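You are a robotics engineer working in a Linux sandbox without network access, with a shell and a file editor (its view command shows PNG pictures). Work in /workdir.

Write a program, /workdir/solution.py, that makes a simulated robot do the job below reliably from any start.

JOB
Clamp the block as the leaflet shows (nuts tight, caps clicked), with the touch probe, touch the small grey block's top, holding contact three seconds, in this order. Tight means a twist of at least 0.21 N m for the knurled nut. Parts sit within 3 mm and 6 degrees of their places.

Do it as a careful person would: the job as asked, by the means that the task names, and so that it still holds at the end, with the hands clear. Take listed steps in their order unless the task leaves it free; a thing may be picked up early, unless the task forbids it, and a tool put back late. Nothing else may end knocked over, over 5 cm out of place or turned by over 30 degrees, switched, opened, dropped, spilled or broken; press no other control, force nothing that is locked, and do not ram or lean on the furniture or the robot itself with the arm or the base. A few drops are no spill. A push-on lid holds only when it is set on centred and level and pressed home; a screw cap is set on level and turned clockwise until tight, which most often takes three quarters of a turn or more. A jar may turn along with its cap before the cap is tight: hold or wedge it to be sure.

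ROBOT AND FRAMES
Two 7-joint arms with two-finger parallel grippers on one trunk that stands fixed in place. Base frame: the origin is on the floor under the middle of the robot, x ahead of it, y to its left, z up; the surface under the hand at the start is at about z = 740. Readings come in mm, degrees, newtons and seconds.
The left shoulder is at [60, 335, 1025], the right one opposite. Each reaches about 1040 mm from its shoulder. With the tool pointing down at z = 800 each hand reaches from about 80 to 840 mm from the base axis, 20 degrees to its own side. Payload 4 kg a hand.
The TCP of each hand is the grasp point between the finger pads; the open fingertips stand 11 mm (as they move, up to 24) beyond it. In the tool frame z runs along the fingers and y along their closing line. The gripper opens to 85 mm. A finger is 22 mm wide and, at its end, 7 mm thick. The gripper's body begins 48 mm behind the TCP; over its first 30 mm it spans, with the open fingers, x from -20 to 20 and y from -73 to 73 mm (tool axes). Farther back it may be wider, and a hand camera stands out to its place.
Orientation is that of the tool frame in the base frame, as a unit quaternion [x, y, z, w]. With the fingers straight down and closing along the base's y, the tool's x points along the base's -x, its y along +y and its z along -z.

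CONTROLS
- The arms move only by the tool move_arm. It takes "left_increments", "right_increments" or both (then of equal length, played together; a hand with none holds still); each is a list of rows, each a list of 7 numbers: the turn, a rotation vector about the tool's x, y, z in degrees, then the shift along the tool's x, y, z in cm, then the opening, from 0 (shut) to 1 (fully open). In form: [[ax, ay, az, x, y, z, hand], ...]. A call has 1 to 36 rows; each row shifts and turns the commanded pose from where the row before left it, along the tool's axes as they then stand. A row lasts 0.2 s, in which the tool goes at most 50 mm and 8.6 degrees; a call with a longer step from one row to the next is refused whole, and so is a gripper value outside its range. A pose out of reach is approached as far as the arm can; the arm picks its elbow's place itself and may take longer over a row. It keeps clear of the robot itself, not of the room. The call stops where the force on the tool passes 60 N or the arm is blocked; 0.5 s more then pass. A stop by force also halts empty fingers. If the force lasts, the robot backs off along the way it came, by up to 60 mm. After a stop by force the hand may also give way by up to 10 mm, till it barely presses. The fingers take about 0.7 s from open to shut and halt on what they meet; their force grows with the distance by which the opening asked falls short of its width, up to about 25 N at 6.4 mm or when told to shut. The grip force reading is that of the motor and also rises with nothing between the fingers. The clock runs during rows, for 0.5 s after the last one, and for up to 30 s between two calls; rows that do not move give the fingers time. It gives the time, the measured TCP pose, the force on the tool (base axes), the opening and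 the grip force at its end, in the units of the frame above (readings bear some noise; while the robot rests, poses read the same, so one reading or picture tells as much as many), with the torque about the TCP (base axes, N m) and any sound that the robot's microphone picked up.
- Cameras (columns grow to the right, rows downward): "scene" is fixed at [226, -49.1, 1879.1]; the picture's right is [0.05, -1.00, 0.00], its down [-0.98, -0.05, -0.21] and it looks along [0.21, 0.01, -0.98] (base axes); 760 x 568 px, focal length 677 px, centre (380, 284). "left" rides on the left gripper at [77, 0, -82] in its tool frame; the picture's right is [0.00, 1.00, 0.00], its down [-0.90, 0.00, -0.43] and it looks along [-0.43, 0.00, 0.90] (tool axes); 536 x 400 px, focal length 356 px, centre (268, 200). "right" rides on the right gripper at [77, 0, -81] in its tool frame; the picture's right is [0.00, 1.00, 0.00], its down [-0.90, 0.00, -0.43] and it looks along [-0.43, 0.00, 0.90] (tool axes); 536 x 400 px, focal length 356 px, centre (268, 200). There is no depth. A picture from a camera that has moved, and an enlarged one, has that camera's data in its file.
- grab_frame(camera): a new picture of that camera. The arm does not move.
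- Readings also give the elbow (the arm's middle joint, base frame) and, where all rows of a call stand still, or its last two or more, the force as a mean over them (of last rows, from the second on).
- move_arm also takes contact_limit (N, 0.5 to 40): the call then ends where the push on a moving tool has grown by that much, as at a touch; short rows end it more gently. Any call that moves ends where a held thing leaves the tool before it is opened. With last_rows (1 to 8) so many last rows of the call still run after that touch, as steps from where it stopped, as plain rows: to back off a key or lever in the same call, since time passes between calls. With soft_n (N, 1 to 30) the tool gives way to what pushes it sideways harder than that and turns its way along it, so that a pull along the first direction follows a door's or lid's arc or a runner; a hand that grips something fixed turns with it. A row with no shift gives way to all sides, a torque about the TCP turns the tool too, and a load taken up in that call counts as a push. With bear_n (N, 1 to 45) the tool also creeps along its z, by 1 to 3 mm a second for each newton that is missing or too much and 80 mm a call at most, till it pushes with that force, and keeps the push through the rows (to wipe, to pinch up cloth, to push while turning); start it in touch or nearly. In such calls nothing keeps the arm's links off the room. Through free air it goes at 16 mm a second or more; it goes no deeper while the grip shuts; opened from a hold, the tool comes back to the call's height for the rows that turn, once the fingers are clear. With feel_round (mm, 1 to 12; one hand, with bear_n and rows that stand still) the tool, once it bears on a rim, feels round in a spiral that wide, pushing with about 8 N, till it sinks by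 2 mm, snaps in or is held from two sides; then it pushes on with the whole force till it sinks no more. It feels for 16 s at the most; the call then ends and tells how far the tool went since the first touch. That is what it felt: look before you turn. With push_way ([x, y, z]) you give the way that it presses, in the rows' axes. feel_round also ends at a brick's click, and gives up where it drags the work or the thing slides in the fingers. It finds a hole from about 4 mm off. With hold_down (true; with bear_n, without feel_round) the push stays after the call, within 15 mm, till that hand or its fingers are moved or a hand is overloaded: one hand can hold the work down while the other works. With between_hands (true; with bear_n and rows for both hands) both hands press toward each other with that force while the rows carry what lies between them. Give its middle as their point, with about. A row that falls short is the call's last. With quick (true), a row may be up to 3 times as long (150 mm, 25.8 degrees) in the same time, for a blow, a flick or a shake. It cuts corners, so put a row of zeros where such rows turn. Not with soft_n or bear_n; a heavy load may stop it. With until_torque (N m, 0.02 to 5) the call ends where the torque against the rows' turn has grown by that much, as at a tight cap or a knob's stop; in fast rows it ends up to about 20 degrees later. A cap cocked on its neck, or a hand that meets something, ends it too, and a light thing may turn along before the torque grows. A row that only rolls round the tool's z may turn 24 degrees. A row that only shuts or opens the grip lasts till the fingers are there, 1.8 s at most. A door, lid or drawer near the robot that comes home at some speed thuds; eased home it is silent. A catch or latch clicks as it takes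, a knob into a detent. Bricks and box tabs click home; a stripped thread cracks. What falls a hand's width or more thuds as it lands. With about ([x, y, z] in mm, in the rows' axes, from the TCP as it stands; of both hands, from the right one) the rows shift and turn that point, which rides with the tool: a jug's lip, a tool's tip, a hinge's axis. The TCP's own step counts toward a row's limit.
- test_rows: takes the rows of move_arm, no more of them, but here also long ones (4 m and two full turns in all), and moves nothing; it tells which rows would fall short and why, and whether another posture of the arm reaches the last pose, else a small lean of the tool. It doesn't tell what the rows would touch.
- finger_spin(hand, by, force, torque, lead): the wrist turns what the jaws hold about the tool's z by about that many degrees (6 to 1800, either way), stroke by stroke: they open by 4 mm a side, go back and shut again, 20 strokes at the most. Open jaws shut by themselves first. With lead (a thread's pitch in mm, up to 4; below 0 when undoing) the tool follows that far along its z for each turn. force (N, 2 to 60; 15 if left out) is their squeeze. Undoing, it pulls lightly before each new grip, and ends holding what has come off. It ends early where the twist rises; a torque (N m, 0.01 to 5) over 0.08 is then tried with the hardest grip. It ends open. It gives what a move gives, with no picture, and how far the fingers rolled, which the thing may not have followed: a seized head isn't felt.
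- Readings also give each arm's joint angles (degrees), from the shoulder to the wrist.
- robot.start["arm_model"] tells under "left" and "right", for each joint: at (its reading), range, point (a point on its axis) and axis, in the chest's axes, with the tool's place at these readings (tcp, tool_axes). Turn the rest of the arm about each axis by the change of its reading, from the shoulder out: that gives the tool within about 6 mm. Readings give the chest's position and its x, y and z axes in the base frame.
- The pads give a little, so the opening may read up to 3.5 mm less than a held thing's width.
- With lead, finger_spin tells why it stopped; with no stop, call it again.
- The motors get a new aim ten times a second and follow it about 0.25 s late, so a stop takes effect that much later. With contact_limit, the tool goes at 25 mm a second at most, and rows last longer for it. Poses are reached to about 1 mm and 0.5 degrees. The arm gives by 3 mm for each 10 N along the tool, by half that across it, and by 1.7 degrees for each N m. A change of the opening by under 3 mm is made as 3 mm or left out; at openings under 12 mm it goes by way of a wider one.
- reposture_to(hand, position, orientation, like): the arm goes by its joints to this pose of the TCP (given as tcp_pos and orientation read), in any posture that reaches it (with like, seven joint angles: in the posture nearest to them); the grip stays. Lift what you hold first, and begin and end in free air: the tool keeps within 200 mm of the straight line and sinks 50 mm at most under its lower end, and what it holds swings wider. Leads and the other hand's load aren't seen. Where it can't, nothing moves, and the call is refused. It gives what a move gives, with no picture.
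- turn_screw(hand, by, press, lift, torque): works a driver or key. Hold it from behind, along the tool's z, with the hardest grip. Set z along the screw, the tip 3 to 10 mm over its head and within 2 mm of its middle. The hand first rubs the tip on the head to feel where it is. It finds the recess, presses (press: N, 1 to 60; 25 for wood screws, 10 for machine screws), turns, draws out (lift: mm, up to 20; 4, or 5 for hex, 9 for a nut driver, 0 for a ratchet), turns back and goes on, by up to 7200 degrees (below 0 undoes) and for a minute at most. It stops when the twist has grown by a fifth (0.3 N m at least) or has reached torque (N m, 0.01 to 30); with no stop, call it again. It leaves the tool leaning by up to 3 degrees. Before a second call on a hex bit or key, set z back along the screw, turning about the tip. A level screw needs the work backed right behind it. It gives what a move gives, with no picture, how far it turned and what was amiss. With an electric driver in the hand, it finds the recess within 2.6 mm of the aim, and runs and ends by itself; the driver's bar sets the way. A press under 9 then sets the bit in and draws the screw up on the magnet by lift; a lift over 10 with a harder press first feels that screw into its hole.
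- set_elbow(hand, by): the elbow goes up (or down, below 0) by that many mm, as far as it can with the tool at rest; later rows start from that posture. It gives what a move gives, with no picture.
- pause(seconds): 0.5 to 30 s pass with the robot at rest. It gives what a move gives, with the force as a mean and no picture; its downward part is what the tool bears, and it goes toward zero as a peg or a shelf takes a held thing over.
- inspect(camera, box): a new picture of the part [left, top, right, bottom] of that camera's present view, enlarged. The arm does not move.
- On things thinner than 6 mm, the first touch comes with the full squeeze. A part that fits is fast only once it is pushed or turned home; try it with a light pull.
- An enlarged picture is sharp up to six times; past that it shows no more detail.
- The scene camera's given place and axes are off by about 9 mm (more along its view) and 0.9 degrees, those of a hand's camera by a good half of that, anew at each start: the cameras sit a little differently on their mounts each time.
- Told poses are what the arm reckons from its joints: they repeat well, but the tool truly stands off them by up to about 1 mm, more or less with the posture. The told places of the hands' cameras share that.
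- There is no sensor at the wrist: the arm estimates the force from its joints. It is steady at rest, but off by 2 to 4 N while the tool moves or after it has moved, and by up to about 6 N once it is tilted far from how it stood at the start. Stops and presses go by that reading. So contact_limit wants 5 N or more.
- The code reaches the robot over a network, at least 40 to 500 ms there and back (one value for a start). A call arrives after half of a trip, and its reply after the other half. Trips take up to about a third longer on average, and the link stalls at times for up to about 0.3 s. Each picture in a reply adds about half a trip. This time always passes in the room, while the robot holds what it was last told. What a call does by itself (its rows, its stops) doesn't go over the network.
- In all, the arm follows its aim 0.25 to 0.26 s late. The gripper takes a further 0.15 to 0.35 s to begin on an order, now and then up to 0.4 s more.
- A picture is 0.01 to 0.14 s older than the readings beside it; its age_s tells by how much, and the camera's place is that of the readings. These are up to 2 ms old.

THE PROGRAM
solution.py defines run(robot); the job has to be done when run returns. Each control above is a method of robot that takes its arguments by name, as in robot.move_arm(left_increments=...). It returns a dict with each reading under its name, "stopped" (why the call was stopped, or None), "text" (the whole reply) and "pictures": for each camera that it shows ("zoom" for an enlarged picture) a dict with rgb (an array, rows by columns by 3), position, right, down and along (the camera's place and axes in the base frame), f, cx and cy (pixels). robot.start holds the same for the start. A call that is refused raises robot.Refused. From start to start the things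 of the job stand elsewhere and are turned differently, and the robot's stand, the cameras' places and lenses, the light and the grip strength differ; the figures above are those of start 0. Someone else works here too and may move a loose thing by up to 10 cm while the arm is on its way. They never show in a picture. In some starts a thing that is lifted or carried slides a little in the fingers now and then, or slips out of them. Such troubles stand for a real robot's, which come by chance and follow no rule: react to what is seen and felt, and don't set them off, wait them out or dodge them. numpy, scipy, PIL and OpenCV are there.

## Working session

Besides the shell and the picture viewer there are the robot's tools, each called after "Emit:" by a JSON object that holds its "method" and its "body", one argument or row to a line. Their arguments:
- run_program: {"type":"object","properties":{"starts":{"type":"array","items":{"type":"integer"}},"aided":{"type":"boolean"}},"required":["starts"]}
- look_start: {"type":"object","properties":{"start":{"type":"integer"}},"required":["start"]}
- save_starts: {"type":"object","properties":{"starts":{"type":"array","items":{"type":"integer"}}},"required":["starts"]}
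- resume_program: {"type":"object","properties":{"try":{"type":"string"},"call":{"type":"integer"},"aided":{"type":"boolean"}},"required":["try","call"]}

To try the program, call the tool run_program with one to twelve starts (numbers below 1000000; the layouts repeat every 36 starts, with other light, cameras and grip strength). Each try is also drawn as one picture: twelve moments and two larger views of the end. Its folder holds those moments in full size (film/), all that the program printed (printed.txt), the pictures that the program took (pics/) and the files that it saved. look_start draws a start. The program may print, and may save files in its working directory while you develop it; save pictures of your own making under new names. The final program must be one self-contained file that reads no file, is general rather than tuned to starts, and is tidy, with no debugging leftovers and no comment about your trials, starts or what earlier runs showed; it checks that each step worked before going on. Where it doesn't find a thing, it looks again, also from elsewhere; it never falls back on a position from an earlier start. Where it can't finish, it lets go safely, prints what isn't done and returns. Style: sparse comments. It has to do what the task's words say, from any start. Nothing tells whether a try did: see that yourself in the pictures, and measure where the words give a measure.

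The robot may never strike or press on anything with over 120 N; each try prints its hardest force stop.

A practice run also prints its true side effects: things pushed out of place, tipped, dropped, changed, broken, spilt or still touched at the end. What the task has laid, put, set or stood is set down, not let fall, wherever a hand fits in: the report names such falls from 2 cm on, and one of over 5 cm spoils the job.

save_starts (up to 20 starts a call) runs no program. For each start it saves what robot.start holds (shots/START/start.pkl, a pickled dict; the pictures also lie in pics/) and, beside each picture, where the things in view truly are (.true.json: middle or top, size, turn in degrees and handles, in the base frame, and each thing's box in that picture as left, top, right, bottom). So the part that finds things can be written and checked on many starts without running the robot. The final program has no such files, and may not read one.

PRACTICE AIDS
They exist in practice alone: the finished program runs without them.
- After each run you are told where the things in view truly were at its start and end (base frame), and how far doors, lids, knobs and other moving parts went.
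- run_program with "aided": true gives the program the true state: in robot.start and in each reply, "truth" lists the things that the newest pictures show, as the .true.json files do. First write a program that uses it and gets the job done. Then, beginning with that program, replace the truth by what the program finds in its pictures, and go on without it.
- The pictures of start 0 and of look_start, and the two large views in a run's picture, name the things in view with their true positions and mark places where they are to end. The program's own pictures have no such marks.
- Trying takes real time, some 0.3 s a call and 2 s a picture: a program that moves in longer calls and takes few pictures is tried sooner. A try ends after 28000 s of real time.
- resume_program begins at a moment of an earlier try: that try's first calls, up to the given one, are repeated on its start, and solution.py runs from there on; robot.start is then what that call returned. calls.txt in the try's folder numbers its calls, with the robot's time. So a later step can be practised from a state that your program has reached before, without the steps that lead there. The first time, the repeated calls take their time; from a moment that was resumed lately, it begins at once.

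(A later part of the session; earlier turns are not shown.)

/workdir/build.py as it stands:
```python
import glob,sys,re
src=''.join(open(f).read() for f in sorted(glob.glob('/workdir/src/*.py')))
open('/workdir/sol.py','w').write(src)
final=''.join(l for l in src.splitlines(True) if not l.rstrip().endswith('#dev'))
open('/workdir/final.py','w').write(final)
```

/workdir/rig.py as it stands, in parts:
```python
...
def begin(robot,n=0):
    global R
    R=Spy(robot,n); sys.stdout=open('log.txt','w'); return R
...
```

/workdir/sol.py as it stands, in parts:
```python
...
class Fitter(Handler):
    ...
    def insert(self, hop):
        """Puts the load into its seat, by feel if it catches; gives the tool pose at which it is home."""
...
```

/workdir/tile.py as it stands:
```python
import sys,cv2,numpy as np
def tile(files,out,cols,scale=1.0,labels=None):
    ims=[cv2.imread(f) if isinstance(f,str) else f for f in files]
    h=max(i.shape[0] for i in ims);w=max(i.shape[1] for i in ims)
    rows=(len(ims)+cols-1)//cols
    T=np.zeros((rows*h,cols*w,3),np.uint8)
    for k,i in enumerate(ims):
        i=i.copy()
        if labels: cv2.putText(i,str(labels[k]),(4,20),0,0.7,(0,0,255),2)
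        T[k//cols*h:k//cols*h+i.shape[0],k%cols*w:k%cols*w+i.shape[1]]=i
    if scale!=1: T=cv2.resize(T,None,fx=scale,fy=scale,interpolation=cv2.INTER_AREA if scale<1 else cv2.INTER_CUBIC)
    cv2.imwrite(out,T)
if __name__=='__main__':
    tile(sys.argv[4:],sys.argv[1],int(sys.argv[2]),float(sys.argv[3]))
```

```bash
cd /workdir && cat src/l_hands.py src/m_job.py
```

```text
# ---------------------------------------------------------------- handling parts

class Handler(Scout):
    """Takes parts up and sets them down."""

    def doubt(self, arm, part, reason):
        """Backs away from a part that is not as it seemed and looks at it anew."""
        self.rise(arm)
        part.failed.append(arm.now[:3, 1])
        self.examine(FAMILY[part.shape], part.middle, part)
        raise Mishap(f"{part.shape.name}: {reason}")

    def sight(self, arm, part):
        """The part as the hand's camera sees it from above."""
        view = arm.look(part.middle, part.shape.radius + 12)
        self.bench.mark_furniture(view)
        others = self.bench.around(part.middle, 60, [part])
        seen = refine(part, [view], others, slack=(5, 5, 0, 0, 0, 5 if part.shape.turns or part.tilt > 10 else 0))
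        judge(seen, [Witness(view, part.shape, seen.middle, 2)], others)
        note("sight", seen, seen.middle - part.middle, show=([view], [seen], part.middle, part.shape.radius + 10))  #dev
        if np.linalg.norm(seen.middle - part.middle) > 4 or seen.match < 0.25:
            if len(part.failed) < 2:
                self.doubt(arm, part, "not where it was")
            return part
        return seen

    def grasp(self, hop):
        arm, part, grip = hop.arm, hop.start, hop.grip
        self.travel(arm, hop.pick.tool, hop.pick.opening)
        seen = self.sight(arm, part)
        ideal = seen.pose @ inverse(part.pose) @ hop.pick.tool
        tool = shifted(ideal, hop.pick.rise * Z)
        over = max(seen.corners[:, 2].max() - apply(tool, finger_points(grip.width))[:, 2].min(), 0)
        self.go(arm, shifted(tool, (over + 6) * Z), step=25, rest=1)
        stopped = arm.glide(shifted(tool, -1.2 * (part.shape is WASHER) * Z), step=4, contact_limit=9)
        note("down", stopped, arm.now[:3, 3] - tool[:3, 3], arm.force)  #dev
        if stopped and arm.now[2, 3] > tool[2, 3] + 1.5:
            self.doubt(arm, part, "the fingers met something")
        arm.glide(gap=0)
        note("shut", arm.gap, grip.width, arm.now[:3, 3] - tool[:3, 3], arm.force)  #dev
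        if not (grip.width - 4 if grip.firm else EMPTY_GAP) < arm.gap < grip.width + 2:
            arm.glide(gap=hop.pick.opening)
            self.doubt(arm, part, "the fingers did not close on it")
        self.bench.parts.remove(part)
        arm.load = Thing(part.shape, shifted(inverse(ideal) @ seen.pose, apply(inverse(arm.now), ideal[:3, 3]) * (1, 0, 1)))

    def pick(self, hop):
        note("hop", hop)  #dev
        self.grasp(hop)
        self.go(hop.arm, shifted(hop.arm.aim, 20 * Z), step=6)

    def check_load(self, arm):
        """Measures how the part sits between the pads, where it may have slid; False if it cannot be made out."""
        shape, axes = arm.load.shape, arm.now[:3, :3]
        held = Thing(shape, arm.now @ arm.load.pose)
        view = arm.look(held.middle, shape.radius + 14)
        witness = Witness(view, shape, held.middle, 25, shaded=True)
        seen = judge(refine(held, [view], slack=(1.5, 0.4, 0.7, 0.3, 1.0, 0.3), axes=axes), [witness])
        rough = Witness(view, shape, held.middle, 25, 1.5, shaded=True)
        slides = np.arange(2, 24, 1.0)[:, None] * -Z
        guesses = [pose(held.middle + slide, turn(axes[:, 1], lean)) @ shifted(held.pose, -held.middle)
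                   for slide in [0 * Z, *slides] for lean in ((0, -8, 8, -16, 16) if shape.turns else (0,))]
        slid = Thing(shape, max(guesses, key=lambda where: rough.verdict(where, ())[0]))
        slid = judge(refine(slid, [view], slack=(1.0, 0.4, 4, 0.3, 3.0, 0.3), axes=axes), [witness])
        best = slid if slid.score > seen.score + 0.15 * abs(seen.score) else seen
        load = Thing(shape, inverse(arm.now) @ best.pose)
        note("load", round(seen.match, 2), round(slid.match, 2), load.middle - arm.load.middle, to_rotvec(load.pose[:3, :3] @ arm.load.pose[:3, :3].T), arm.gap, show=([view], [best], held.middle, held.shape.radius + 12))  #dev
        if best.match > 0.25:
            arm.load = load
        return best.match > 0.25

    def let_go(self, arm, opening):
        arm.load = None
        arm.glide(gap=opening)
        self.go(arm, shifted(arm.aim, 15 * Z), step=6)
        self.rise(arm)

    def set_down(self, hop):
        """Puts the load on the bench, and enters it among the parts as it then lies."""
        arm, part = hop.arm, Thing(hop.start.shape, goal(hop))
        self.travel(arm, hop.place.tool)
        known = self.check_load(arm) and hop.grip.firm
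        tool = part.pose @ inverse(arm.load.pose) if known else hop.place.tool
        tool = shifted(tool, max(hop.place.tool[2, 3] + hop.place.rise - tool[2, 3], -0.8) * Z)
        self.go(arm, shifted(tool, (10 if known else 30) * Z), step=25, rest=1)
        stopped = arm.glide(tool, step=1.5, contact_limit=6)
        note("set down", stopped, arm.now[:3, 3] - tool[:3, 3], arm.force)  #dev
        early = stopped and arm.now[2, 3] > tool[2, 3] + 3
        self.bench.parts.append(part)
        self.let_go(arm, hop.place.opening)
        if not known or early or part.tilt > 10 or hop.place.rise > 2:
            self.examine(FAMILY[part.shape], part.middle, part)

    def drop_off(self, arm):
        """Sets down what the hand still holds, at a free place, as it is held."""
        held = Thing(arm.load.shape, arm.now @ arm.load.pose)
        grip = Grip(inverse(arm.load.pose), round(arm.gap), firm=False)
        holds = [rest.hold(arm, 0) for rest in rests_as_held(self.bench, [arm], held, [grip])]
        place = min(holds, key=lambda hold: hold.cost)
        if place.cost == np.inf:
            spot = self.bench.free_spots(held)[0]
            tool = resting(held.shape, spot, held.pose[:3, :3]).pose @ grip.tool
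            rise = max(BENCH_Z + 1 - apply(tool, hand_points(arm, grip.width))[:, 2].min(), 0)
            place = Hold(0, tool, grip.width + 10, rise)
        self.set_down(Hop(0, arm, grip, held, Hold(0, arm.now, 0, 0), None, place))

    def recover(self):
        """Leaves the hand at work empty and in free air, whatever went before."""
        arm = self.busy
        if arm and arm.load:
            load, arm.load = arm.load, None
            arm.glide(gap=0)
            if arm.gap > EMPTY_GAP:
                arm.load = load
            else:
                self.stale = True
        if arm:
            self.rise(arm)
        if arm and arm.load:
            self.drop_off(arm)

    def move(self, hop):
        self.pick(hop)
        self.set_down(hop)

    def covers(self, part):
        """The loose parts that lie over a part."""
        grid = Grid(part.middle[:2] - 80, part.middle[:2] + 80, 1.0)
        return [other for other in self.bench.around(part.middle, part.shape.radius, [part]) if other in self.bench.parts
                and other.middle[2] > part.middle[2] and Relief([other], grid).widened(-1.5).under(part) < -3]

    def hop_aside(self, part, but=()):
        """The best hop to a free place of the bench, upright if that can be."""
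        start = Stance(part, self.bench, self.arms, [part, *but])
        hops = [best_hop(start, rest) for rest in rests(self.bench, self.arms, part)]
        return cheapest(hop._replace(cost=hop.cost + 5 * (hop.end.tilt > 10)) for hop in hops if hop.arm)

    def pinch_aside(self, part):
        ways = pinches(part)
        if not ways:
            return NO_HOP
        start = Stance(part, self.bench, self.arms, [part], ways=(ways, part.pose[None]))
        return cheapest(best_hop(start, rest) for rest in rests_as_held(self.bench, self.arms, part, ways))

    def ways_aside(self, part):
        """Hops that bring a part to a free place or make way for that, the best first."""
        for cover in self.covers(part):
            yield from self.ways_aside(cover)
        if self.covers(part):
            return
        yield self.hop_aside(part)
        near = [other for other in self.bench.around(part.middle, 50, [part]) if other in self.bench.parts and not self.covers(other)]
        near.sort(key=lambda other: other.distance(part.middle))
        if near and self.hop_aside(part, near).arm:
            yield from map(self.hop_aside, near)
        yield self.pinch_aside(part)
        yield from map(self.hop_aside, near)
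        yield from map(self.pinch_aside, near)

    def put_aside(self, parts):
        """One move toward having one of the parts on a free place of the bench."""
        for part in parts:
            for hop in self.ways_aside(part):
                if hop.arm:
                    return self.move(hop)
        self.examine(FAMILY[parts[0].shape], parts[0].middle, parts[0])
        raise Mishap(f"{parts[0].shape.name}: no grip fits")

    def loose(self, shape):
        """The loose parts of a shape; looks for them if none is known."""
        if not any(part.shape is shape for part in self.bench.parts):
            self.search()
        parts = [part for part in self.bench.parts if part.shape is shape]
        if not parts:
            raise Mishap(f"{shape.name}: not found")
        return parts

    def last_hop(self, parts, end, **options):
        """The hop that brings one of the parts to end; where it takes more than one, makes the first and returns None."""
        hops = [plan(self.bench, self.arms, part, Stance(end, self.bench, self.arms, [part], **options))
                for part in parts if not self.covers(part)]
        hop = cheapest(hop._replace(cost=hop.cost + 2 * (hop.arm is not self.busy)) for hop in hops if hop.arm)
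        if hop.end is end:
            return hop
        if hop.arm:
            self.move(hop)
        else:
            self.put_aside(parts)
        return None


# ---------------------------------------------------------------- the job

THREAD_PITCH = 1.25
THREAD_LENGTH = 7.0
NUT_TORQUE = 0.35
CAP_BORE = 9.8
TOUCH_FORCE = 6.0
TOUCH_SECONDS = 4.0
DROPS = {PIN: 8.0, POST: 8.0, WASHER: 6.0}


class Seat(Thing):
    """Where a part goes; it has lead mm to travel after it meets the hole, the stud or the pins."""

    def __init__(self, shape, plate, place, lead, yaw=0):
        super().__init__(shape, plate @ pose(place, turn(Z, yaw)))
        self.lead, self.tried = lead, False

    def takes(self, part):
        """Whether a part is in this seat or has begun to go in."""
        off = part.middle - self.middle
        return (part.shape is self.shape and np.linalg.norm(off[:2]) < 2.2 and -2.5 < off[2] < self.lead - 2
                and turned(self.shape, part.pose, self.pose) < (3.5 if self.shape.turns else 10))

    def holds(self, part):
        return self.takes(part) and part.middle[2] < self.middle[2] + 1.8


def leaflet(plate):
    """The leaflet's steps, each with its seats."""
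    def on_studs(shape, z):
        return [Seat(shape, plate, (0, 2 * PITCH * way, z), STUD_HEIGHT - z, -90 * way) for way in (1, -1)]
    base = COPPER.height + 6
    washer = base + STRAP.height
    return [[Seat(PIN, plate, (x, y, -STEM_LENGTH), STEM_LENGTH) for x in (PITCH, -PITCH) for y in (PITCH, -PITCH)],
            on_studs(BUSH, 0),
            [Seat(COPPER, plate, (0, 0, 0), PIN.height - STEM_LENGTH, 90)],
            [Seat(BLOCK, plate, (0, 0, COPPER.height), PIN.height - STEM_LENGTH - COPPER.height, 90)],
            [Seat(POST, plate, (0, 3 * PITCH * way, -STEM_LENGTH), STEM_LENGTH) for way in (1, -1)],
            on_studs(STRAP, base), on_studs(WASHER, washer), on_studs(NUT, washer + WASHER.height),
            on_studs(CAP, STUD_HEIGHT - CAP_BORE)]


class Fitter(Handler):
    """Builds the fixture and probes the block."""

    def __init__(self, robot):
        super().__init__(robot)
        self.touched, self.probe_home = False, None

    @cached_property
    def steps(self):
        return leaflet(self.bench.plate)

    def open_steps(self):
        steps = [[seat for seat in step if seat not in self.bench.built] for step in self.steps]
        return [step for step in steps if step]

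    def in_the_way(self, seat):
        """Loose parts on the plate that must go before this seat is filled; pins and bushes may wait for their turn."""
        found = []
        for part in self.bench.parts:
            corners = apply(inverse(self.bench.plate), part.corners)
            on_plate = np.any((np.abs(corners[:, :2]) < (88, 123)).all(1))
            waits = part.shape in (PIN, BUSH) and np.linalg.norm((part.middle - seat.middle)[:2]) > 14 + part.shape.radius
            if on_plate and not waits:
                found.append(part)
        return sorted(found, key=lambda part: part.shape is seat.shape)

    def align(self, hop):
        """Brings the load over its seat; gives the tool pose that would seat it."""
        arm, seat = hop.arm, hop.end
        self.go(arm, shifted(goal(hop) @ inverse(arm.load.pose), (seat.lead + 20) * Z), step=25, rest=1)
        self.check_load(arm)
        view = arm.look()
        note("built", [(thing.shape.name[-4:], round(float(judge(Thing(thing.shape, thing.pose), [Witness(view, thing.shape, thing.middle, 2)], self.bench.around(thing.middle, 60, [thing])).match), 2)) for thing in self.bench.built])  #dev
        strike([view], self.bench.around(seat.middle, 200, self.bench.furniture[:1]) + [Thing(seat.shape, arm.now @ arm.load.pose)])
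        error = plate_error(view, self.bench.plate)
        note("plate error", error)  #dev
        return shifted(goal(hop), 0 if error is None else error) @ inverse(arm.load.pose)

    def feed(self, arm, tool, lead, rise):
        """Lowers the load to rise mm over its seat, or till it is stopped; tells how far short it is."""
        for height, step, limit in ((lead - 4, 1.4, 7), (rise + 3, 3, 9), (rise or -1.5, 1, 7)):
            if tool[2, 3] + height < arm.aim[2, 3]:
                stopped = arm.glide(shifted(tool, height * Z), step=step, contact_limit=limit)
                note("feed", stopped, arm.now[:3, 3] - tool[:3, 3], arm.force)  #dev
                if stopped:
                    break
        return arm.now[2, 3] - tool[2, 3] - rise

    def insert(self, hop):
        """Puts the load into its seat, by feel if it catches; gives the tool pose at which it is home."""
        arm, seat = hop.arm, hop.end
        play = {NUT: THREAD_LENGTH, CAP: 2}.get(seat.shape, 0) + 2.5
        for attempt in range(3):
            tool = self.align(hop)
            rise = max(hop.place.tool[2, 3] + hop.place.rise - tool[2, 3], 0) * (hop.place.rise > 0)
            self.go(arm, shifted(tool, (seat.lead + 5) * Z), step=6, rest=1)
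            short = self.feed(arm, tool, seat.lead, rise)
            if short > play and attempt:
                arm.glide(rest=4, bear_n=10, feel_round=3, push_way=(-Z @ arm.now[:3, :3]).tolist())
                note("felt", arm.now[:3, 3] - tool[:3, 3], arm.force, arm.reply["text"].splitlines()[-3:])  #dev
                tool = shifted(tool, (arm.now - tool)[:3, 3] * (1, 1, 0))
                short = self.feed(arm, tool, seat.lead, rise)
            if short < play:
                return tool
        raise Mishap(f"{seat.shape.name}: does not go in")

    def tighten(self, arm, tool):
        """Runs the nut down till the twist is reached."""
        for _ in range(6):
            stopped = arm.call("finger_spin", by=1800, lead=THREAD_PITCH, torque=NUT_TORQUE)
            note("spin", arm.now[:3, 3] - tool[:3, 3], arm.gap, arm.force, arm.torque, stopped, arm.reply["text"].splitlines()[-4:])  #dev
            arm.load, arm.opening = None, arm.gap
            if "torque asked" in (stopped or ""):
                return True
            self.go(arm, pose(tool[:3, 3] + 2 * Z, arm.aim[:3, :3]), step=2)
        return False

    def click(self, arm):
        """Presses the cap harder and harder till it is heard to snap on."""
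        for force in (12, 20, 28):
            if "snap" not in arm.heard:
                arm.glide(rest=8, bear_n=force)
                note("press", arm.now[:3, 3], arm.force)  #dev
        return "snap" in arm.heard

    def finish(self, hop, tool):
        """Fastens a nut or a cap, lets go and looks whether the part sits right."""
        arm, seat = hop.arm, hop.end
        fast = self.tighten(arm, tool) if seat.shape is NUT else seat.shape is not CAP or self.click(arm) or seat.tried
        seat.tried = True
        self.let_go(arm, max(hop.place.opening, arm.gap))
        view = arm.look(seat.middle, seat.shape.radius + 12)
        others = self.bench.around(seat.middle, 60)
        seen = refine(seat, [view], others, slack=(0.6, 0.6, 3, 0, 0, 3))
        judge(seen, [Witness(view, seat.shape, seen.middle, 2)], others)
        note("confirm", seen, seen.middle - seat.middle, fast, show=([view], [seen], seat.middle, seat.shape.radius + 10))  #dev
        if not (fast and seen.match > 0.3 and seat.holds(seen)):
            seen = self.examine(FAMILY[seat.shape], seat.middle, seat)
            if not (fast and seen and seat.holds(seen)):
                raise Mishap(f"{seat.shape.name}: not home")
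            self.bench.parts.remove(seen)
        self.bench.built.append(seat)

    def settle(self, seat, part):
        """Finishes a part that is found on its stud or in its hole."""
        if seat.holds(part) and seat.shape not in (NUT, CAP):
            self.bench.parts.remove(part)
            self.bench.built.append(seat)
            return
        stance = Stance(seat, self.bench, self.arms, [part], plumb=True)
        hop = best_hop(stance, stance)
        if not hop.arm:
            self.put_aside([part])
            return
        off = part.middle - seat.middle
        self.grasp(hop._replace(start=part, pick=hop.pick._replace(tool=shifted(hop.pick.tool, off))))
        tool = shifted(hop.arm.now, -off[2] * Z)
        hop.arm.heard = ""
        if self.feed(hop.arm, tool, seat.lead, 0) > 2.5 and seat.shape not in (NUT, CAP):
            raise Mishap(f"{seat.shape.name}: stuck")
        self.finish(hop, tool)

    def fill(self, seat):
        """One move toward filling an empty seat."""
        found = self.in_the_way(seat)
        if len(found) > 1 or found and found[0].shape is not seat.shape:
            self.put_aside(found[:1])
            return
        hop = self.last_hop(found or self.loose(seat.shape), seat, drop=DROPS.get(seat.shape, 1.0),
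                            plumb=seat.shape in (BUSH, WASHER, NUT, CAP))
        if hop:
            self.pick(hop)
            self.travel(hop.arm, hop.place.tool)
            hop.arm.heard = ""
            self.finish(hop, self.insert(hop))

    def build(self):
        """One move toward the leaflet's next step; True once all are done."""
        for step in self.open_steps()[:1]:
            begun = [(seat, part) for seat in step for part in self.bench.parts if seat.takes(part)]
            if begun:
                self.settle(*begun[0])
            elif any(part.shape is step[0].shape for part in self.bench.parts):
                self.fill(step[0])
            else:
                self.loose(step[0].shape)
        return not self.open_steps()

    def hold_contact(self, arm, tool):
        """Lowers the probe's tip onto the block and keeps it there; False if the contact did not last."""
        self.go(arm, shifted(tool, 12 * Z), step=6, rest=1)
        arm.glide(shifted(tool, 6 * Z), step=1.5, contact_limit=6)
        free = arm.bearing(1.0)
        stopped = arm.glide(shifted(tool, -5 * Z), step=1, contact_limit=6)
        note("touch", stopped, arm.now[:3, 3] - tool[:3, 3], free, arm.force)  #dev
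        if abs(arm.now[2, 3] - tool[2, 3]) > 4:
            return False
        for _ in range(8):
            if arm.bearing(0.5) > free + TOUCH_FORCE:
                forces = [arm.bearing(TOUCH_SECONDS / 4) for _ in range(4)]
                note("held", arm.now[:3, 3] - tool[:3, 3], free, forces, show=([arm.look()], [Thing(PROBE, arm.now @ arm.load.pose)], None, 0))  #dev
                return min(forces) > free + 0.6 * TOUCH_FORCE and arm.gap > EMPTY_GAP
            self.go(arm, shifted(arm.aim, -0.6 * Z))
        return False

    def probe(self):
        """One move toward touching the block's top; True once that is done."""
        if self.touched:
            return True
        parts = self.loose(PROBE)
        self.probe_home = self.probe_home or parts[0]
        hop = self.last_hop(parts, Seat(PROBE, self.bench.plate, (0, 0, COPPER.height + BLOCK.height), 5))
        if hop:
            self.pick(hop)
            self.travel(hop.arm, hop.place.tool)
            self.touched = any(self.hold_contact(hop.arm, self.align(hop)) for _ in range(3))
            self.go(hop.arm, shifted(hop.arm.aim, 15 * Z), step=5)
            self.set_down(hop._replace(place=hop.pick))
        return self.touched

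    def put_back(self):
        """One move toward having the probe where it lay; True once it is there."""
        part, home = self.loose(PROBE)[0], self.probe_home
        if np.linalg.norm(part.middle - home.middle) < 25 and angle(part.pose[:3, 2], home.pose[:3, 2]) < 18:
            return True
        hop = self.last_hop([part], home, drop=3.0)
        if hop:
            self.move(hop)
        return False

    def persist(self, action):
        """Repeats an action until it says that it is done, for as long as the work gets on."""
        moves, mishaps, built, last = 0, 0, 0, "no headway"
        while moves < 30 and mishaps < 9:
            try:
                self.recover()
                if self.stale:
                    self.search()
                if action():
                    return
            except (Mishap, ValueError, IndexError) as mishap:
                note("MISHAP", mishap, "" if isinstance(mishap, Mishap) else __import__("traceback").format_exc())  #dev
                mishaps, last = mishaps + 1, mishap
            moves += 1
            if self.bench and len(self.bench.built) > built:
                moves, mishaps, built = 0, 0, len(self.bench.built)
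                checkpoint(self)  #dev
        raise Mishap(last)

    def withdraw(self):
        """Sets down what a hand still holds and takes the hands away from the work."""
        for _ in range(3):
            try:
                self.recover()
                if self.busy:
                    self.park(self.busy)
                return
            except (Mishap, ValueError, IndexError) as mishap:
                print(f"While taking the hands away: {mishap}")

    def not_done(self):
        steps = [f"{len(step)} x {step[0].shape.name}" for step in self.open_steps()] if self.bench else ["the fixture"]
        return steps + ["the touch with the probe"] * (not self.touched) or ["putting the probe back"]


def run(robot):
    fitter = Fitter(robot)
    try:
        for action in (fitter.survey, fitter.build, fitter.probe, fitter.put_back):
            fitter.persist(action)
            checkpoint(fitter)  #dev
    except Mishap as mishap:
        print(f"Not done: {', '.join(fitter.not_done())} ({mishap})")
    fitter.withdraw()
```

```bash
cd /workdir && cp -r src bak/src_2330 && python3 build.py && cat > solution.py <<'E'
import sys; sys.path.insert(0,'/workdir')
import rig, sol, traceback
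def run(robot):
    try: sol.run(rig.begin(robot))
    except Exception: print(traceback.format_exc())
E
cp solution.py devsol.py
```

```text
(no output)
```

Emit:
{"method": "run_program", "body": {
  "starts": [2,7,9,13]
}}

```text
start 2: the program ran to its end; ended at 1316 s after 645 calls; force stops 0; side effects: none; picture: runs/016_start2/film.png
truly, at the start (base frame, mm): locating pin middle [455.0, 261.0, 760.0], turned 11.0 degrees; locating pin middle [490.0, 90.0, 760.0], turned -9.0 degrees; locating pin middle [700.0, 215.0, 760.0], turned -177.0 degrees; locating pin middle [437.0, 186.0, 760.0], turned -166.0 degrees; copper chill plate middle [603.0, -137.0, 755.0], turned -87.0 degrees; small grey block middle [476.0, -29.0, 771.0], turned 19.0 degrees; heel post middle [747.0, 18.0, 753.0], turned -126.0 degrees; brass bush middle [684.0, 136.0, 764.0], turned 49.0 degrees; small strap clamp middle [749.0, -200.0, 746.0], turned 124.0 degrees; thick washer middle [664.0, 251.0, 767.0], turned 90.0 degrees; heel post middle [470.0, 382.0, 753.0], turned -20.0 degrees; brass bush middle [531.0, 146.0, 746.0], turned -121.0 degrees; small strap clamp middle [770.0, -109.0, 746.0], turned 164.0 degrees; thick washer middle [664.0, 297.0, 767.0], turned 90.0 degrees; knurled nut middle [677.0, 38.0, 766.0], turned -154.0 degrees; spatter cap middle [497.0, 255.0, 748.0], turned -33.0 degrees
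truly, at the end (base frame, mm): locating pin middle [680.0, 116.0, 763.0], turned 5.0 degrees; locating pin middle [680.0, 45.0, 763.0], turned 146.0 degrees; small grey block middle [644.0, 80.0, 795.0], turned -90.0 degrees; small strap clamp middle [646.0, 3.0, 776.0], turned -90.0 degrees; small strap clamp middle [644.0, 157.0, 776.0], turned 90.0 degrees; knurled nut middle [645.0, 150.0, 794.0], turned 131.0 degrees; spatter cap middle [645.0, 150.0, 815.0], turned -33.0 degrees; knurled nut middle [645.0, 10.0, 794.0], turned -12.0 degrees; spatter cap middle [645.0, 10.0, 815.0], turned -6.0 degrees; touch probe middle [453.0, -152.0, 753.0], turned 142.0 degrees; black hose middle [512.0, -447.0, 744.0]; powder hopper middle [635.0, 470.0, 788.0], turned -90.0 degrees; orange hose middle [512.0, -403.0, 744.0]; black hose plug middle [364.0, -447.0, 747.0], turned 90.0 degrees; yellow hose middle [512.0, -359.0, 744.0]; orange hose plug middle [364.0, -403.0, 747.0], turned 90.0 degrees

start 7: the program ran to its end; ended at 1236 s after 608 calls; force stops 0; side effects: none; picture: runs/016_start7/film.png
truly, at the start (base frame, mm): locating pin middle [367.0, 392.0, 760.0], turned 60.0 degrees; locating pin middle [662.0, 405.0, 760.0], turned -54.0 degrees; locating pin middle [592.0, 390.0, 748.0], turned -177.0 degrees; locating pin middle [615.0, 175.0, 760.0], turned 166.0 degrees; copper chill plate middle [485.0, -189.0, 755.0], turned -90.0 degrees; small grey block middle [640.0, -205.0, 783.0], turned -88.0 degrees; heel post middle [685.0, 6.0, 753.0], turned -19.0 degrees; brass bush middle [472.0, 267.0, 764.0], turned -136.0 degrees; small strap clamp middle [360.0, -242.0, 746.0], turned -46.0 degrees; thick washer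 middle [564.0, 201.0, 767.0], turned 90.0 degrees; heel post middle [383.0, 0.0, 753.0], turned -141.0 degrees; brass bush middle [671.0, 137.0, 746.0], turned 19.0 degrees; small strap clamp middle [626.0, -180.0, 746.0], turned -64.0 degrees; thick washer middle [564.0, 247.0, 767.0], turned 90.0 degrees; knurled nut middle [601.0, -32.0, 766.0], turned -28.0 degrees; spatter cap middle [429.0, 407.0, 748.0], turned -88.0 degrees
truly, at the end (base frame, mm): locating pin middle [580.0, -5.0, 763.0], turned -159.0 degrees; locating pin middle [510.0, -5.0, 763.0], turned 116.0 degrees; locating pin middle [580.0, 65.0, 763.0], turned 151.0 degrees; copper chill plate middle [546.0, 31.0, 761.0], turned -90.0 degrees; small grey block middle [546.0, 30.0, 795.0], turned -90.0 degrees; small strap clamp middle [545.0, 107.0, 776.0], turned 90.0 degrees; thick washer middle [545.0, 100.0, 784.0], turned 65.0 degrees; heel post middle [545.0, 135.0, 756.0], turned -171.0 degrees; small strap clamp middle [546.0, -47.0, 776.0], turned -90.0 degrees; knurled nut middle [545.0, -40.0, 794.0], turned -86.0 degrees; spatter cap middle [545.0, -40.0, 815.0], turned -149.0 degrees; knurled nut middle [545.0, 100.0, 794.0], turned -11.0 degrees; touch probe middle [454.0, -127.0, 757.0], turned 79.0 degrees; powder hopper middle [535.0, 420.0, 788.0], turned -90.0 degrees; black hose middle [412.0, -497.0, 744.0]; orange hose middle [412.0, -453.0, 744.0]

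start 9: the program ran to its end; ended at 1670 s after 955 calls; force stops 0; side effects: none; picture: runs/016_start9/film.png
truly, at the start (base frame, mm): locating pin middle [493.0, -68.0, 760.0], turned 138.0 degrees; locating pin middle [435.0, 27.0, 760.0], turned -167.0 degrees; locating pin middle [751.0, 253.0, 760.0], turned -94.0 degrees; locating pin middle [730.0, 133.0, 760.0], turned 29.0 degrees; copper chill plate middle [565.0, -237.0, 755.0], turned -91.0 degrees; small grey block middle [678.0, -291.0, 773.0], turned 83.0 degrees; heel post middle [702.0, 274.0, 753.0], turned -62.0 degrees; brass bush middle [736.0, 6.0, 746.0], turned 140.0 degrees; small strap clamp middle [392.0, -60.0, 746.0], turned -144.0 degrees; thick washer middle [614.0, 151.0, 767.0], turned 90.0 degrees; heel post middle [396.0, 159.0, 753.0], turned 138.0 degrees; brass bush middle [553.0, 120.0, 749.0], turned 57.0 degrees; small strap clamp middle [826.0, -275.0, 746.0], turned 152.0 degrees; thick washer middle [614.0, 197.0, 767.0], turned 90.0 degrees; knurled nut middle [726.0, 187.0, 748.0], turned -148.0 degrees; spatter cap middle [487.0, 34.0, 748.0], turned 39.0 degrees
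truly, at the end (base frame, mm): locating pin middle [630.0, 15.0, 763.0], turned 157.0 degrees; locating pin middle [630.0, -54.0, 763.0], turned -104.0 degrees; locating pin middle [559.0, 15.0, 764.0], turned -18.0 degrees; copper chill plate middle [596.0, -19.0, 761.0], turned -90.0 degrees; small grey block middle [559.0, -41.0, 794.0], turned 107.0 degrees; brass bush middle [595.0, 50.0, 764.0], turned 78.0 degrees; small strap clamp middle [392.0, -60.0, 746.0], turned -144.0 degrees; thick washer middle [614.0, 151.0, 767.0], turned 90.0 degrees; heel post middle [396.0, 159.0, 753.0], turned 138.0 degrees; small strap clamp middle [826.0, -275.0, 746.0], turned 152.0 degrees; thick washer middle [614.0, 197.0, 767.0], turned 90.0 degrees; knurled nut middle [726.0, 187.0, 748.0], turned -148.0 degrees; spatter cap middle [487.0, 34.0, 748.0], turned 39.0 degrees; knurled nut middle [351.0, 19.0, 748.0], turned -97.0 degrees; spatter cap middle [455.0, 343.0, 748.0], turned -102.0 degrees; touch probe middle [713.0, -65.0, 753.0], turned 178.0 degrees

start 13: the program ran to its end; ended at 1426 s after 607 calls; force stops 0; side effects: none; picture: runs/016_start13/film.png
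truly, at the start (base frame, mm): locating pin middle [535.0, 118.0, 760.0], turned -115.0 degrees; locating pin middle [526.0, 23.0, 760.0], turned -99.0 degrees; locating pin middle [500.0, -5.0, 748.0], turned 26.0 degrees; locating pin middle [783.0, 217.0, 760.0], turned -89.0 degrees; copper chill plate middle [585.0, -238.0, 755.0], turned -90.0 degrees; small grey block middle [758.0, -213.0, 771.0], turned -63.0 degrees; heel post middle [787.0, 289.0, 753.0], turned 163.0 degrees; brass bush middle [620.0, -14.0, 764.0], turned -133.0 degrees; small strap clamp middle [883.0, -288.0, 746.0], turned -161.0 degrees; thick washer middle [664.0, 151.0, 767.0], turned 90.0 degrees; heel post middle [436.0, 148.0, 753.0], turned -40.0 degrees; brass bush middle [533.0, 160.0, 746.0], turned 88.0 degrees; small strap clamp middle [479.0, -119.0, 746.0], turned 106.0 degrees; thick washer middle [664.0, 197.0, 767.0], turned 90.0 degrees; knurled nut middle [690.0, -41.0, 766.0], turned 134.0 degrees; spatter cap middle [749.0, 129.0, 748.0], turned 148.0 degrees
truly, at the end (base frame, mm): locating pin middle [610.0, 15.0, 763.0], turned -132.0 degrees; locating pin middle [680.0, 15.0, 763.0], turned -105.0 degrees; locating pin middle [610.0, -55.0, 763.0], turned -105.0 degrees; locating pin middle [680.0, -55.0, 763.0], turned -149.0 degrees; copper chill plate middle [645.0, -22.0, 761.0], turned -90.0 degrees; small grey block middle [645.0, -20.0, 795.0], turned 90.0 degrees; brass bush middle [645.0, 50.0, 764.0], turned -118.0 degrees; small strap clamp middle [645.0, -97.0, 776.0], turned -91.0 degrees; heel post middle [645.0, 85.0, 756.0], turned -70.0 degrees; brass bush middle [645.0, -90.0, 764.0], turned 144.0 degrees; small strap clamp middle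 [645.0, 57.0, 776.0], turned 90.0 degrees; thick washer middle [645.0, -90.0, 784.0], turned 81.0 degrees; knurled nut middle [645.0, -90.0, 794.0], turned 78.0 degrees; spatter cap middle [645.0, -90.0, 815.0], turned 71.0 degrees; knurled nut middle [645.0, 50.0, 794.0], turned -4.0 degrees; spatter cap middle [645.0, 50.0, 815.0], turned -138.0 degrees
```

```bash
cd /workdir; ./lg 016_start2 170 | grep -vE ' (feed|sight|built|plate error|down|shut|load|== check)' | head -120
```

```text
49 77 plate [644.76 80.22 758. ] -0.016102640385278706 [-0.42 -0.41 0.82] 
49 77 survey [<plate [602.8, -137.7, 754.4] t0 h93 m0.61>, <probe [452.0, -150.0, 752.9] t89 h-128 m0.49>, <clamp [769.6, -109.4, 746.0] t0 h-16 m0.88>, <clamp [748.9, -2
55 100 examine [502.76 -19.78 747. ] <block [475.6, -29.0, 771.0] t0 h18 m0.56> [37, 36, 35] [n001]
62 116 examine [496.76 256.22 747. ] <cap [496.5, 255.1, 748.1] t0 h-63 m0.68> [37, 36, 36] [n002]
62 116 hop 10.7 left grip 0 c0.6 <bush [683.3, 135.4, 763.8] t0 h-172 m0.84> (c0.0 yaw-14 tilt0 open29 rise0.0) -> <bush [414.8, 55.1, 745.7] t0 h0 m1.00> (c0.0 yaw-45 ti
75 139 examine [683.3 135.35 763.76] <bush [714.6, 99.7, 779.6] t22 h-87 m-0.01> [35, 36, 36] [n004]
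75 139 MISHAP brass bush: the fingers did not close on it 
120 201 search [<plate [602.8, -137.7, 754.4] t0 h93 m0.87>, <probe [452.0, -150.0, 752.9] t89 h-128 m0.51>, <clamp [769.6, -109.4, 746.0] t0 h-16 m0.81>, <clamp [748.9, 
120 201 hop 10.0 left grip 0 c0.0 <nut [676.9, 37.9, 766.1] t0 h171 m0.81> (c0.0 yaw0 tilt0 open42 rise0.0) -> <nut [404.8, 60.1, 748.0] t0 h0 m1.00> (c0.0 yaw-45 tilt0 o
135 226 hop 10.4 left grip 0 c0.0 <nut [618.4, 96.1, 766.1] t0 h45 m0.81> (c0.1 yaw-59 tilt0 open42 rise0.0) -> <nut [349.8, -94.9, 748.0] t0 h0 m1.00> (c0.3 yaw-59 tilt0
149 247 hop 10.0 left grip 0 c0.0 <pin [489.6, 90.0, 760.5] t0 h35 m0.68> (c0.0 yaw-30 tilt0 open27 rise0.0) -> <pin [679.8, 115.2, 763.5] t0 h0 m1.00> (c0.0 yaw-14 tilt0
169 272 confirm <pin [679.8, 114.8, 763.8] t0 h-124 m0.67> [0.01 -0.45 0.27] True [n011]
169 272 hop 10.0 left grip 0 c0.0 <pin [699.3, 214.5, 760.5] t0 h118 m0.53> (c0.0 yaw-14 tilt0 open27 rise0.0) -> <pin [679.8, 45.2, 763.5] t0 h0 m1.00> (c0.0 yaw-45 tilt
189 296 confirm <pin [679.4, 44.6, 763.5] t0 h-165 m0.68> [-0.33 -0.62 -0.01] True [n014]
189 296 hop 10.0 left grip 0 c0.0 <pin [437.0, 185.7, 760.5] t0 h0 m0.62> (c0.0 yaw-15 tilt0 open27 rise0.0) -> <pin [609.8, 115.2, 763.5] t0 h0 m1.00> (c0.0 yaw0 tilt0 o
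196 307 MISHAP locating pin: slipped out of the hand 
249 386 examine [451.76 172.22 747. ] <pin [447.0, 177.5, 747.9] t89 h-43 m0.60> [37, 35, 36] [n016]
249 386 search [<plate [602.8, -137.7, 754.4] t0 h93 m0.87>, <probe [452.0, -150.0, 752.9] t89 h-128 m0.55>, <clamp [769.6, -109.4, 746.0] t0 h-16 m0.81>, <clamp [748.9, 
249 386 hop 10.0 left grip 0 c0.0 <pin [454.7, 260.7, 760.5] t0 h-31 m0.63> (c0.0 yaw-14 tilt0 open27 rise0.0) -> <pin [609.8, 115.2, 763.5] t0 h0 m1.00> (c0.0 yaw0 tilt0
269 414 confirm <pin [609.7, 114.4, 764.1] t0 h-86 m0.67> [-0.06 -0.78 0.59] True [n019]
269 414 hop 22.4 left grip 59 c2.2 <pin [447.0, 177.5, 747.9] t89 h-43 m0.60> (c2.9 yaw-43 tilt29 open27 rise0.6) -> <pin [609.8, 45.2, 763.5] t0 h0 m1.00> (c7.3 yaw59 ti
289 443 confirm <pin [610.2, 44.6, 761.9] t0 h-65 m0.63> [0.43 -0.67 -1.55] True [n022]
289 443 hop 12.7 left grip 180 c0.6 <bush [530.9, 146.2, 745.8] t0 h3 m0.78> (c0.0 yaw-14 tilt0 open29 rise0.0) -> <bush [644.8, 150.2, 763.7] t0 h0 m1.00> (c2.0 yaw-14 t
315 480 confirm <bush [645.0, 149.9, 763.2] t0 h-46 m0.57> [0.23 -0.34 -0.53] True [n026]
315 480 hop 13.2 left grip 180 c0.6 <bush [709.5, 85.6, 763.8] t0 h-155 m0.77> (c0.5 yaw-14 tilt0 open29 rise0.0) -> <bush [644.7, 10.2, 763.7] t0 h0 m1.00> (c2.0 yaw-29 
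335 506 confirm <bush [644.7, 9.7, 762.3] t0 h-76 m0.56> [-0.04 -0.56 -1.43] True [n029]
335 506 hop 19.8 right grip 0 c1.2 <plate [602.8, -137.7, 754.4] t0 h93 m0.87> (c1.7 yaw93 tilt0 open63 rise0.4) -> <plate [644.8, 80.2, 761.0] t0 h89 m1.00> (c4.9 yaw89 
356 537 confirm <plate [644.7, 80.3, 760.3] t0 h89 m0.76> [-0.08 0.13 -0.65] True [n032]
356 537 hop 12.6 left grip 0 c0.0 <block [475.6, -29.0, 771.0] t0 h18 m0.56> (c0.2 yaw18 tilt0 open31 rise0.0) -> <block [644.8, 80.2, 795.0] t0 h89 m1.00> (c0.3 yaw-90 t
377 570 confirm <block [644.1, 80.1, 794.7] t0 h89 m0.45> [-0.62 -0.11 -0.28] True [n035]
378 571 hop 10.9 left grip 0 c0.7 <post [470.1, 381.7, 753.4] t0 h-8 m0.68> (c0.0 yaw0 tilt0 open30 rise0.0) -> <post [644.8, 185.2, 756.4] t0 h0 m1.00> (c0.3 yaw-75 tilt
398 599 confirm <post [644.4, 184.8, 756.4] t0 h-165 m0.74> [-0.35 -0.45 0.04] True [n038]
398 599 hop 16.8 right grip 14 c2.4 <post [746.7, 18.1, 753.4] t0 h122 m0.80> (c1.8 yaw30 tilt15 open30 rise0.6) -> <post [644.7, -24.8, 756.4] t0 h0 m1.00> (c0.5 yaw59 t
419 628 confirm <post [645.0, -24.4, 756.6] t0 h-132 m0.75> [0.26 0.38 0.28] True [n041]
419 628 hop 19.7 left grip 29 c3.0 <clamp [769.6, -109.4, 746.0] t0 h-16 m0.81> (c2.4 yaw-16 tilt29 open33 rise0.0) -> <clamp [644.8, 157.2, 775.9] t0 h-90 m1.00> (c2.3 y
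440 663 confirm <clamp [643.9, 156.6, 775.5] t0 h-89 m0.77> [-0.84 -0.63 -0.41] True [n044]
440 663 hop 13.7 right grip 0 c0.0 <clamp [748.9, -200.5, 746.0] t0 h-56 m0.77> (c1.5 yaw-56 tilt0 open33 rise0.0) -> <clamp [644.7, 3.2, 775.9] t0 h89 m1.00> (c0.2 yaw89
461 699 confirm <clamp [645.0, 2.9, 776.6] t0 h90 m0.73> [0.22 -0.28 0.66] True [n047]
461 699 hop 17.4 left grip 0 c0.3 <washer [663.8, 297.1, 767.1] t0 h-68 m0.74> (c2.0 yaw0 tilt0 open30 rise0.0) -> <washer [644.8, 150.2, 783.8] t0 h0 m1.00> (c3.1 yaw0 t
482 728 confirm <washer [644.9, 149.6, 784.5] t0 h3 m0.51> [0.16 -0.65 0.69] True [n050]
482 728 hop 15.4 left grip 0 c0.3 <washer [663.9, 251.2, 767.1] t0 h-93 m0.79> (c2.0 yaw-14 tilt0 open30 rise0.0) -> <washer [644.7, 10.2, 783.8] t0 h0 m1.00> (c3.1 yaw-4
502 751 confirm <washer [644.2, 10.0, 784.4] t0 h-16 m0.65> [-0.53 -0.26 0.62] True [n053]
502 751 hop 10.0 left grip 0 c0.0 <nut [404.8, 60.1, 748.0] t0 h0 m0.71> (c0.0 yaw-45 tilt0 open42 rise0.0) -> <nut [644.8, 150.2, 793.8] t0 h0 m1.00> (c0.0 yaw-14 tilt0 
518 837 spin [0.12 -0.29 3.36] 44.6 [-1.2 -1. 2.2] [0.07 -0.25 0.16] None ['chest position: [0.1, -0.1, 1024.6]', 'chest axes: [[1.0, 0.0, 0.0], [0.0, 1.0, 0.0], [0.0, 0.
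520 897 spin [0.62 -0.69 -0.24] 43.9 [0.4 0. 0.5] [-0.07 0.01 0.16] None ['chest position: [0.1, -0.1, 1024.6]', 'chest axes: [[1.0, 0.0, 0.0], [0.0, 1.0, 0.0], [0.0, 0.0
522 963 spin [0.02 -0.29 0.56] 44.6 [-0.7 -0.4 0.4] [0.11 -0.19 0.05] the twist at the wrist rose to the torque asked for ['chest axes: [[1.0, 0.0, 0.0], [0.0, 1.0, 0.0],
527 967 confirm <nut [644.4, 150.1, 793.6] t0 h155 m0.67> [-0.4 -0.16 -0.2 ] True [n056]
527 967 hop 10.3 left grip 0 c0.0 <nut [349.8, -94.9, 748.0] t0 h0 m0.69> (c0.3 yaw-59 tilt0 open42 rise0.0) -> <nut [644.7, 10.2, 793.8] t0 h0 m1.00> (c0.0 yaw-30 tilt0 
543 1052 spin [-0.35 -0.01 4.06] 43.9 [-1.7 0.3 -0.5] [0.01 -0.2 0.02] None ['chest position: [0.1, -0.1, 1024.6]', 'chest axes: [[1.0, 0.0, 0.0], [0.0, 1.0, 0.0], [0.0, 
545 1126 spin [-0.25 0.09 -0.74] 43.9 [-0.6 0.9 1.1] [-0.22 -0.08 -0.1 ] None ['chest position: [0.1, -0.1, 1024.6]', 'chest axes: [[1.0, 0.0, 0.0], [0.0, 1.0, 0.0], [0.0
547 1179 spin [-0.75 -0.01 -0.14] 43.9 [-1.4 -0.3 2.2] [-0.1 -0.2 0.04] the twist at the wrist rose to the torque asked for ['chest axes: [[1.0, 0.0, 0.0], [0.0, 1.0, 0.0
552 1183 confirm <nut [644.3, 9.8, 793.6] t0 h156 m0.66> [-0.42 -0.41 -0.15] True [n059]
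552 1183 hop 12.6 left grip 0 c0.5 <cap [496.5, 255.1, 748.1] t0 h-63 m0.58> (c0.2 yaw-14 tilt0 open27 rise0.0) -> <cap [644.8, 150.2, 814.2] t0 h0 m1.00> (c2.0 yaw-14 ti
568 1206 press [645.18 149.65 833.22] [-4.4 1.3 11.9] 
569 1208 >> heard: snap 
569 1208 press [644.18 149.95 832.22] [-7.9 3.1 19.6] 
573 1212 confirm <cap [644.4, 149.5, 815.3] t0 h-29 m0.40> [-0.36 -0.74 1.1 ] True [n062]
574 1213 hop 12.6 left grip 0 c0.5 <cap [603.2, 265.7, 766.1] t0 h-89 m0.64> (c0.2 yaw0 tilt0 open27 rise0.0) -> <cap [644.7, 10.2, 814.2] t0 h0 m1.00> (c2.0 yaw-30 tilt0
575 1214 off track left (np.float64(11.510174281254342), np.float64(0.22918281086463382)) ["left joints allow a turn about the tool's z of: [220.0, -210.0]", 'chest posit
591 1235 press [645.7 9.48 833.43] [-3.5 1.5 12.4] 
592 1237 >> heard: snap 
592 1237 press [645. 9.78 832.53] [-6. 3.1 19.4] 
596 1241 confirm <cap [644.4, 9.8, 815.5] t0 h8 m0.39> [-0.3 -0.4 1.34] True [n065]
597 1242 hop 21.2 left grip 59 c0.0 <probe [452.0, -150.0, 752.9] t89 h-128 m0.55> (c4.2 yaw-128 tilt29 open37 rise0.3) -> <probe [644.8, 80.2, 887.2] t0 h0 m1.00> (c6.9 
598 1246 off track left (np.float64(13.420969511734965), np.float64(0.4868483803317695)) ["left joints allow a turn about the tool's z of: [130.0, -260.0]", 'chest positi
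613 1270 touch STOP11 touch[0.28 0.09 -1.2 ] 1.2 [-1.9 -0.2 2.7] 
630 1288 held [0.48 -0.21 -1.3 ] 1.2 [np.float64(7.8), np.float64(7.7), np.float64(7.8), np.float64(7.8)] [n068]
644 1311 examine [451.98 -150.01 752.9 ] <probe [452.5, -151.4, 752.7] t90 h-128 m0.55> [35, 37, 35] [n070]
```

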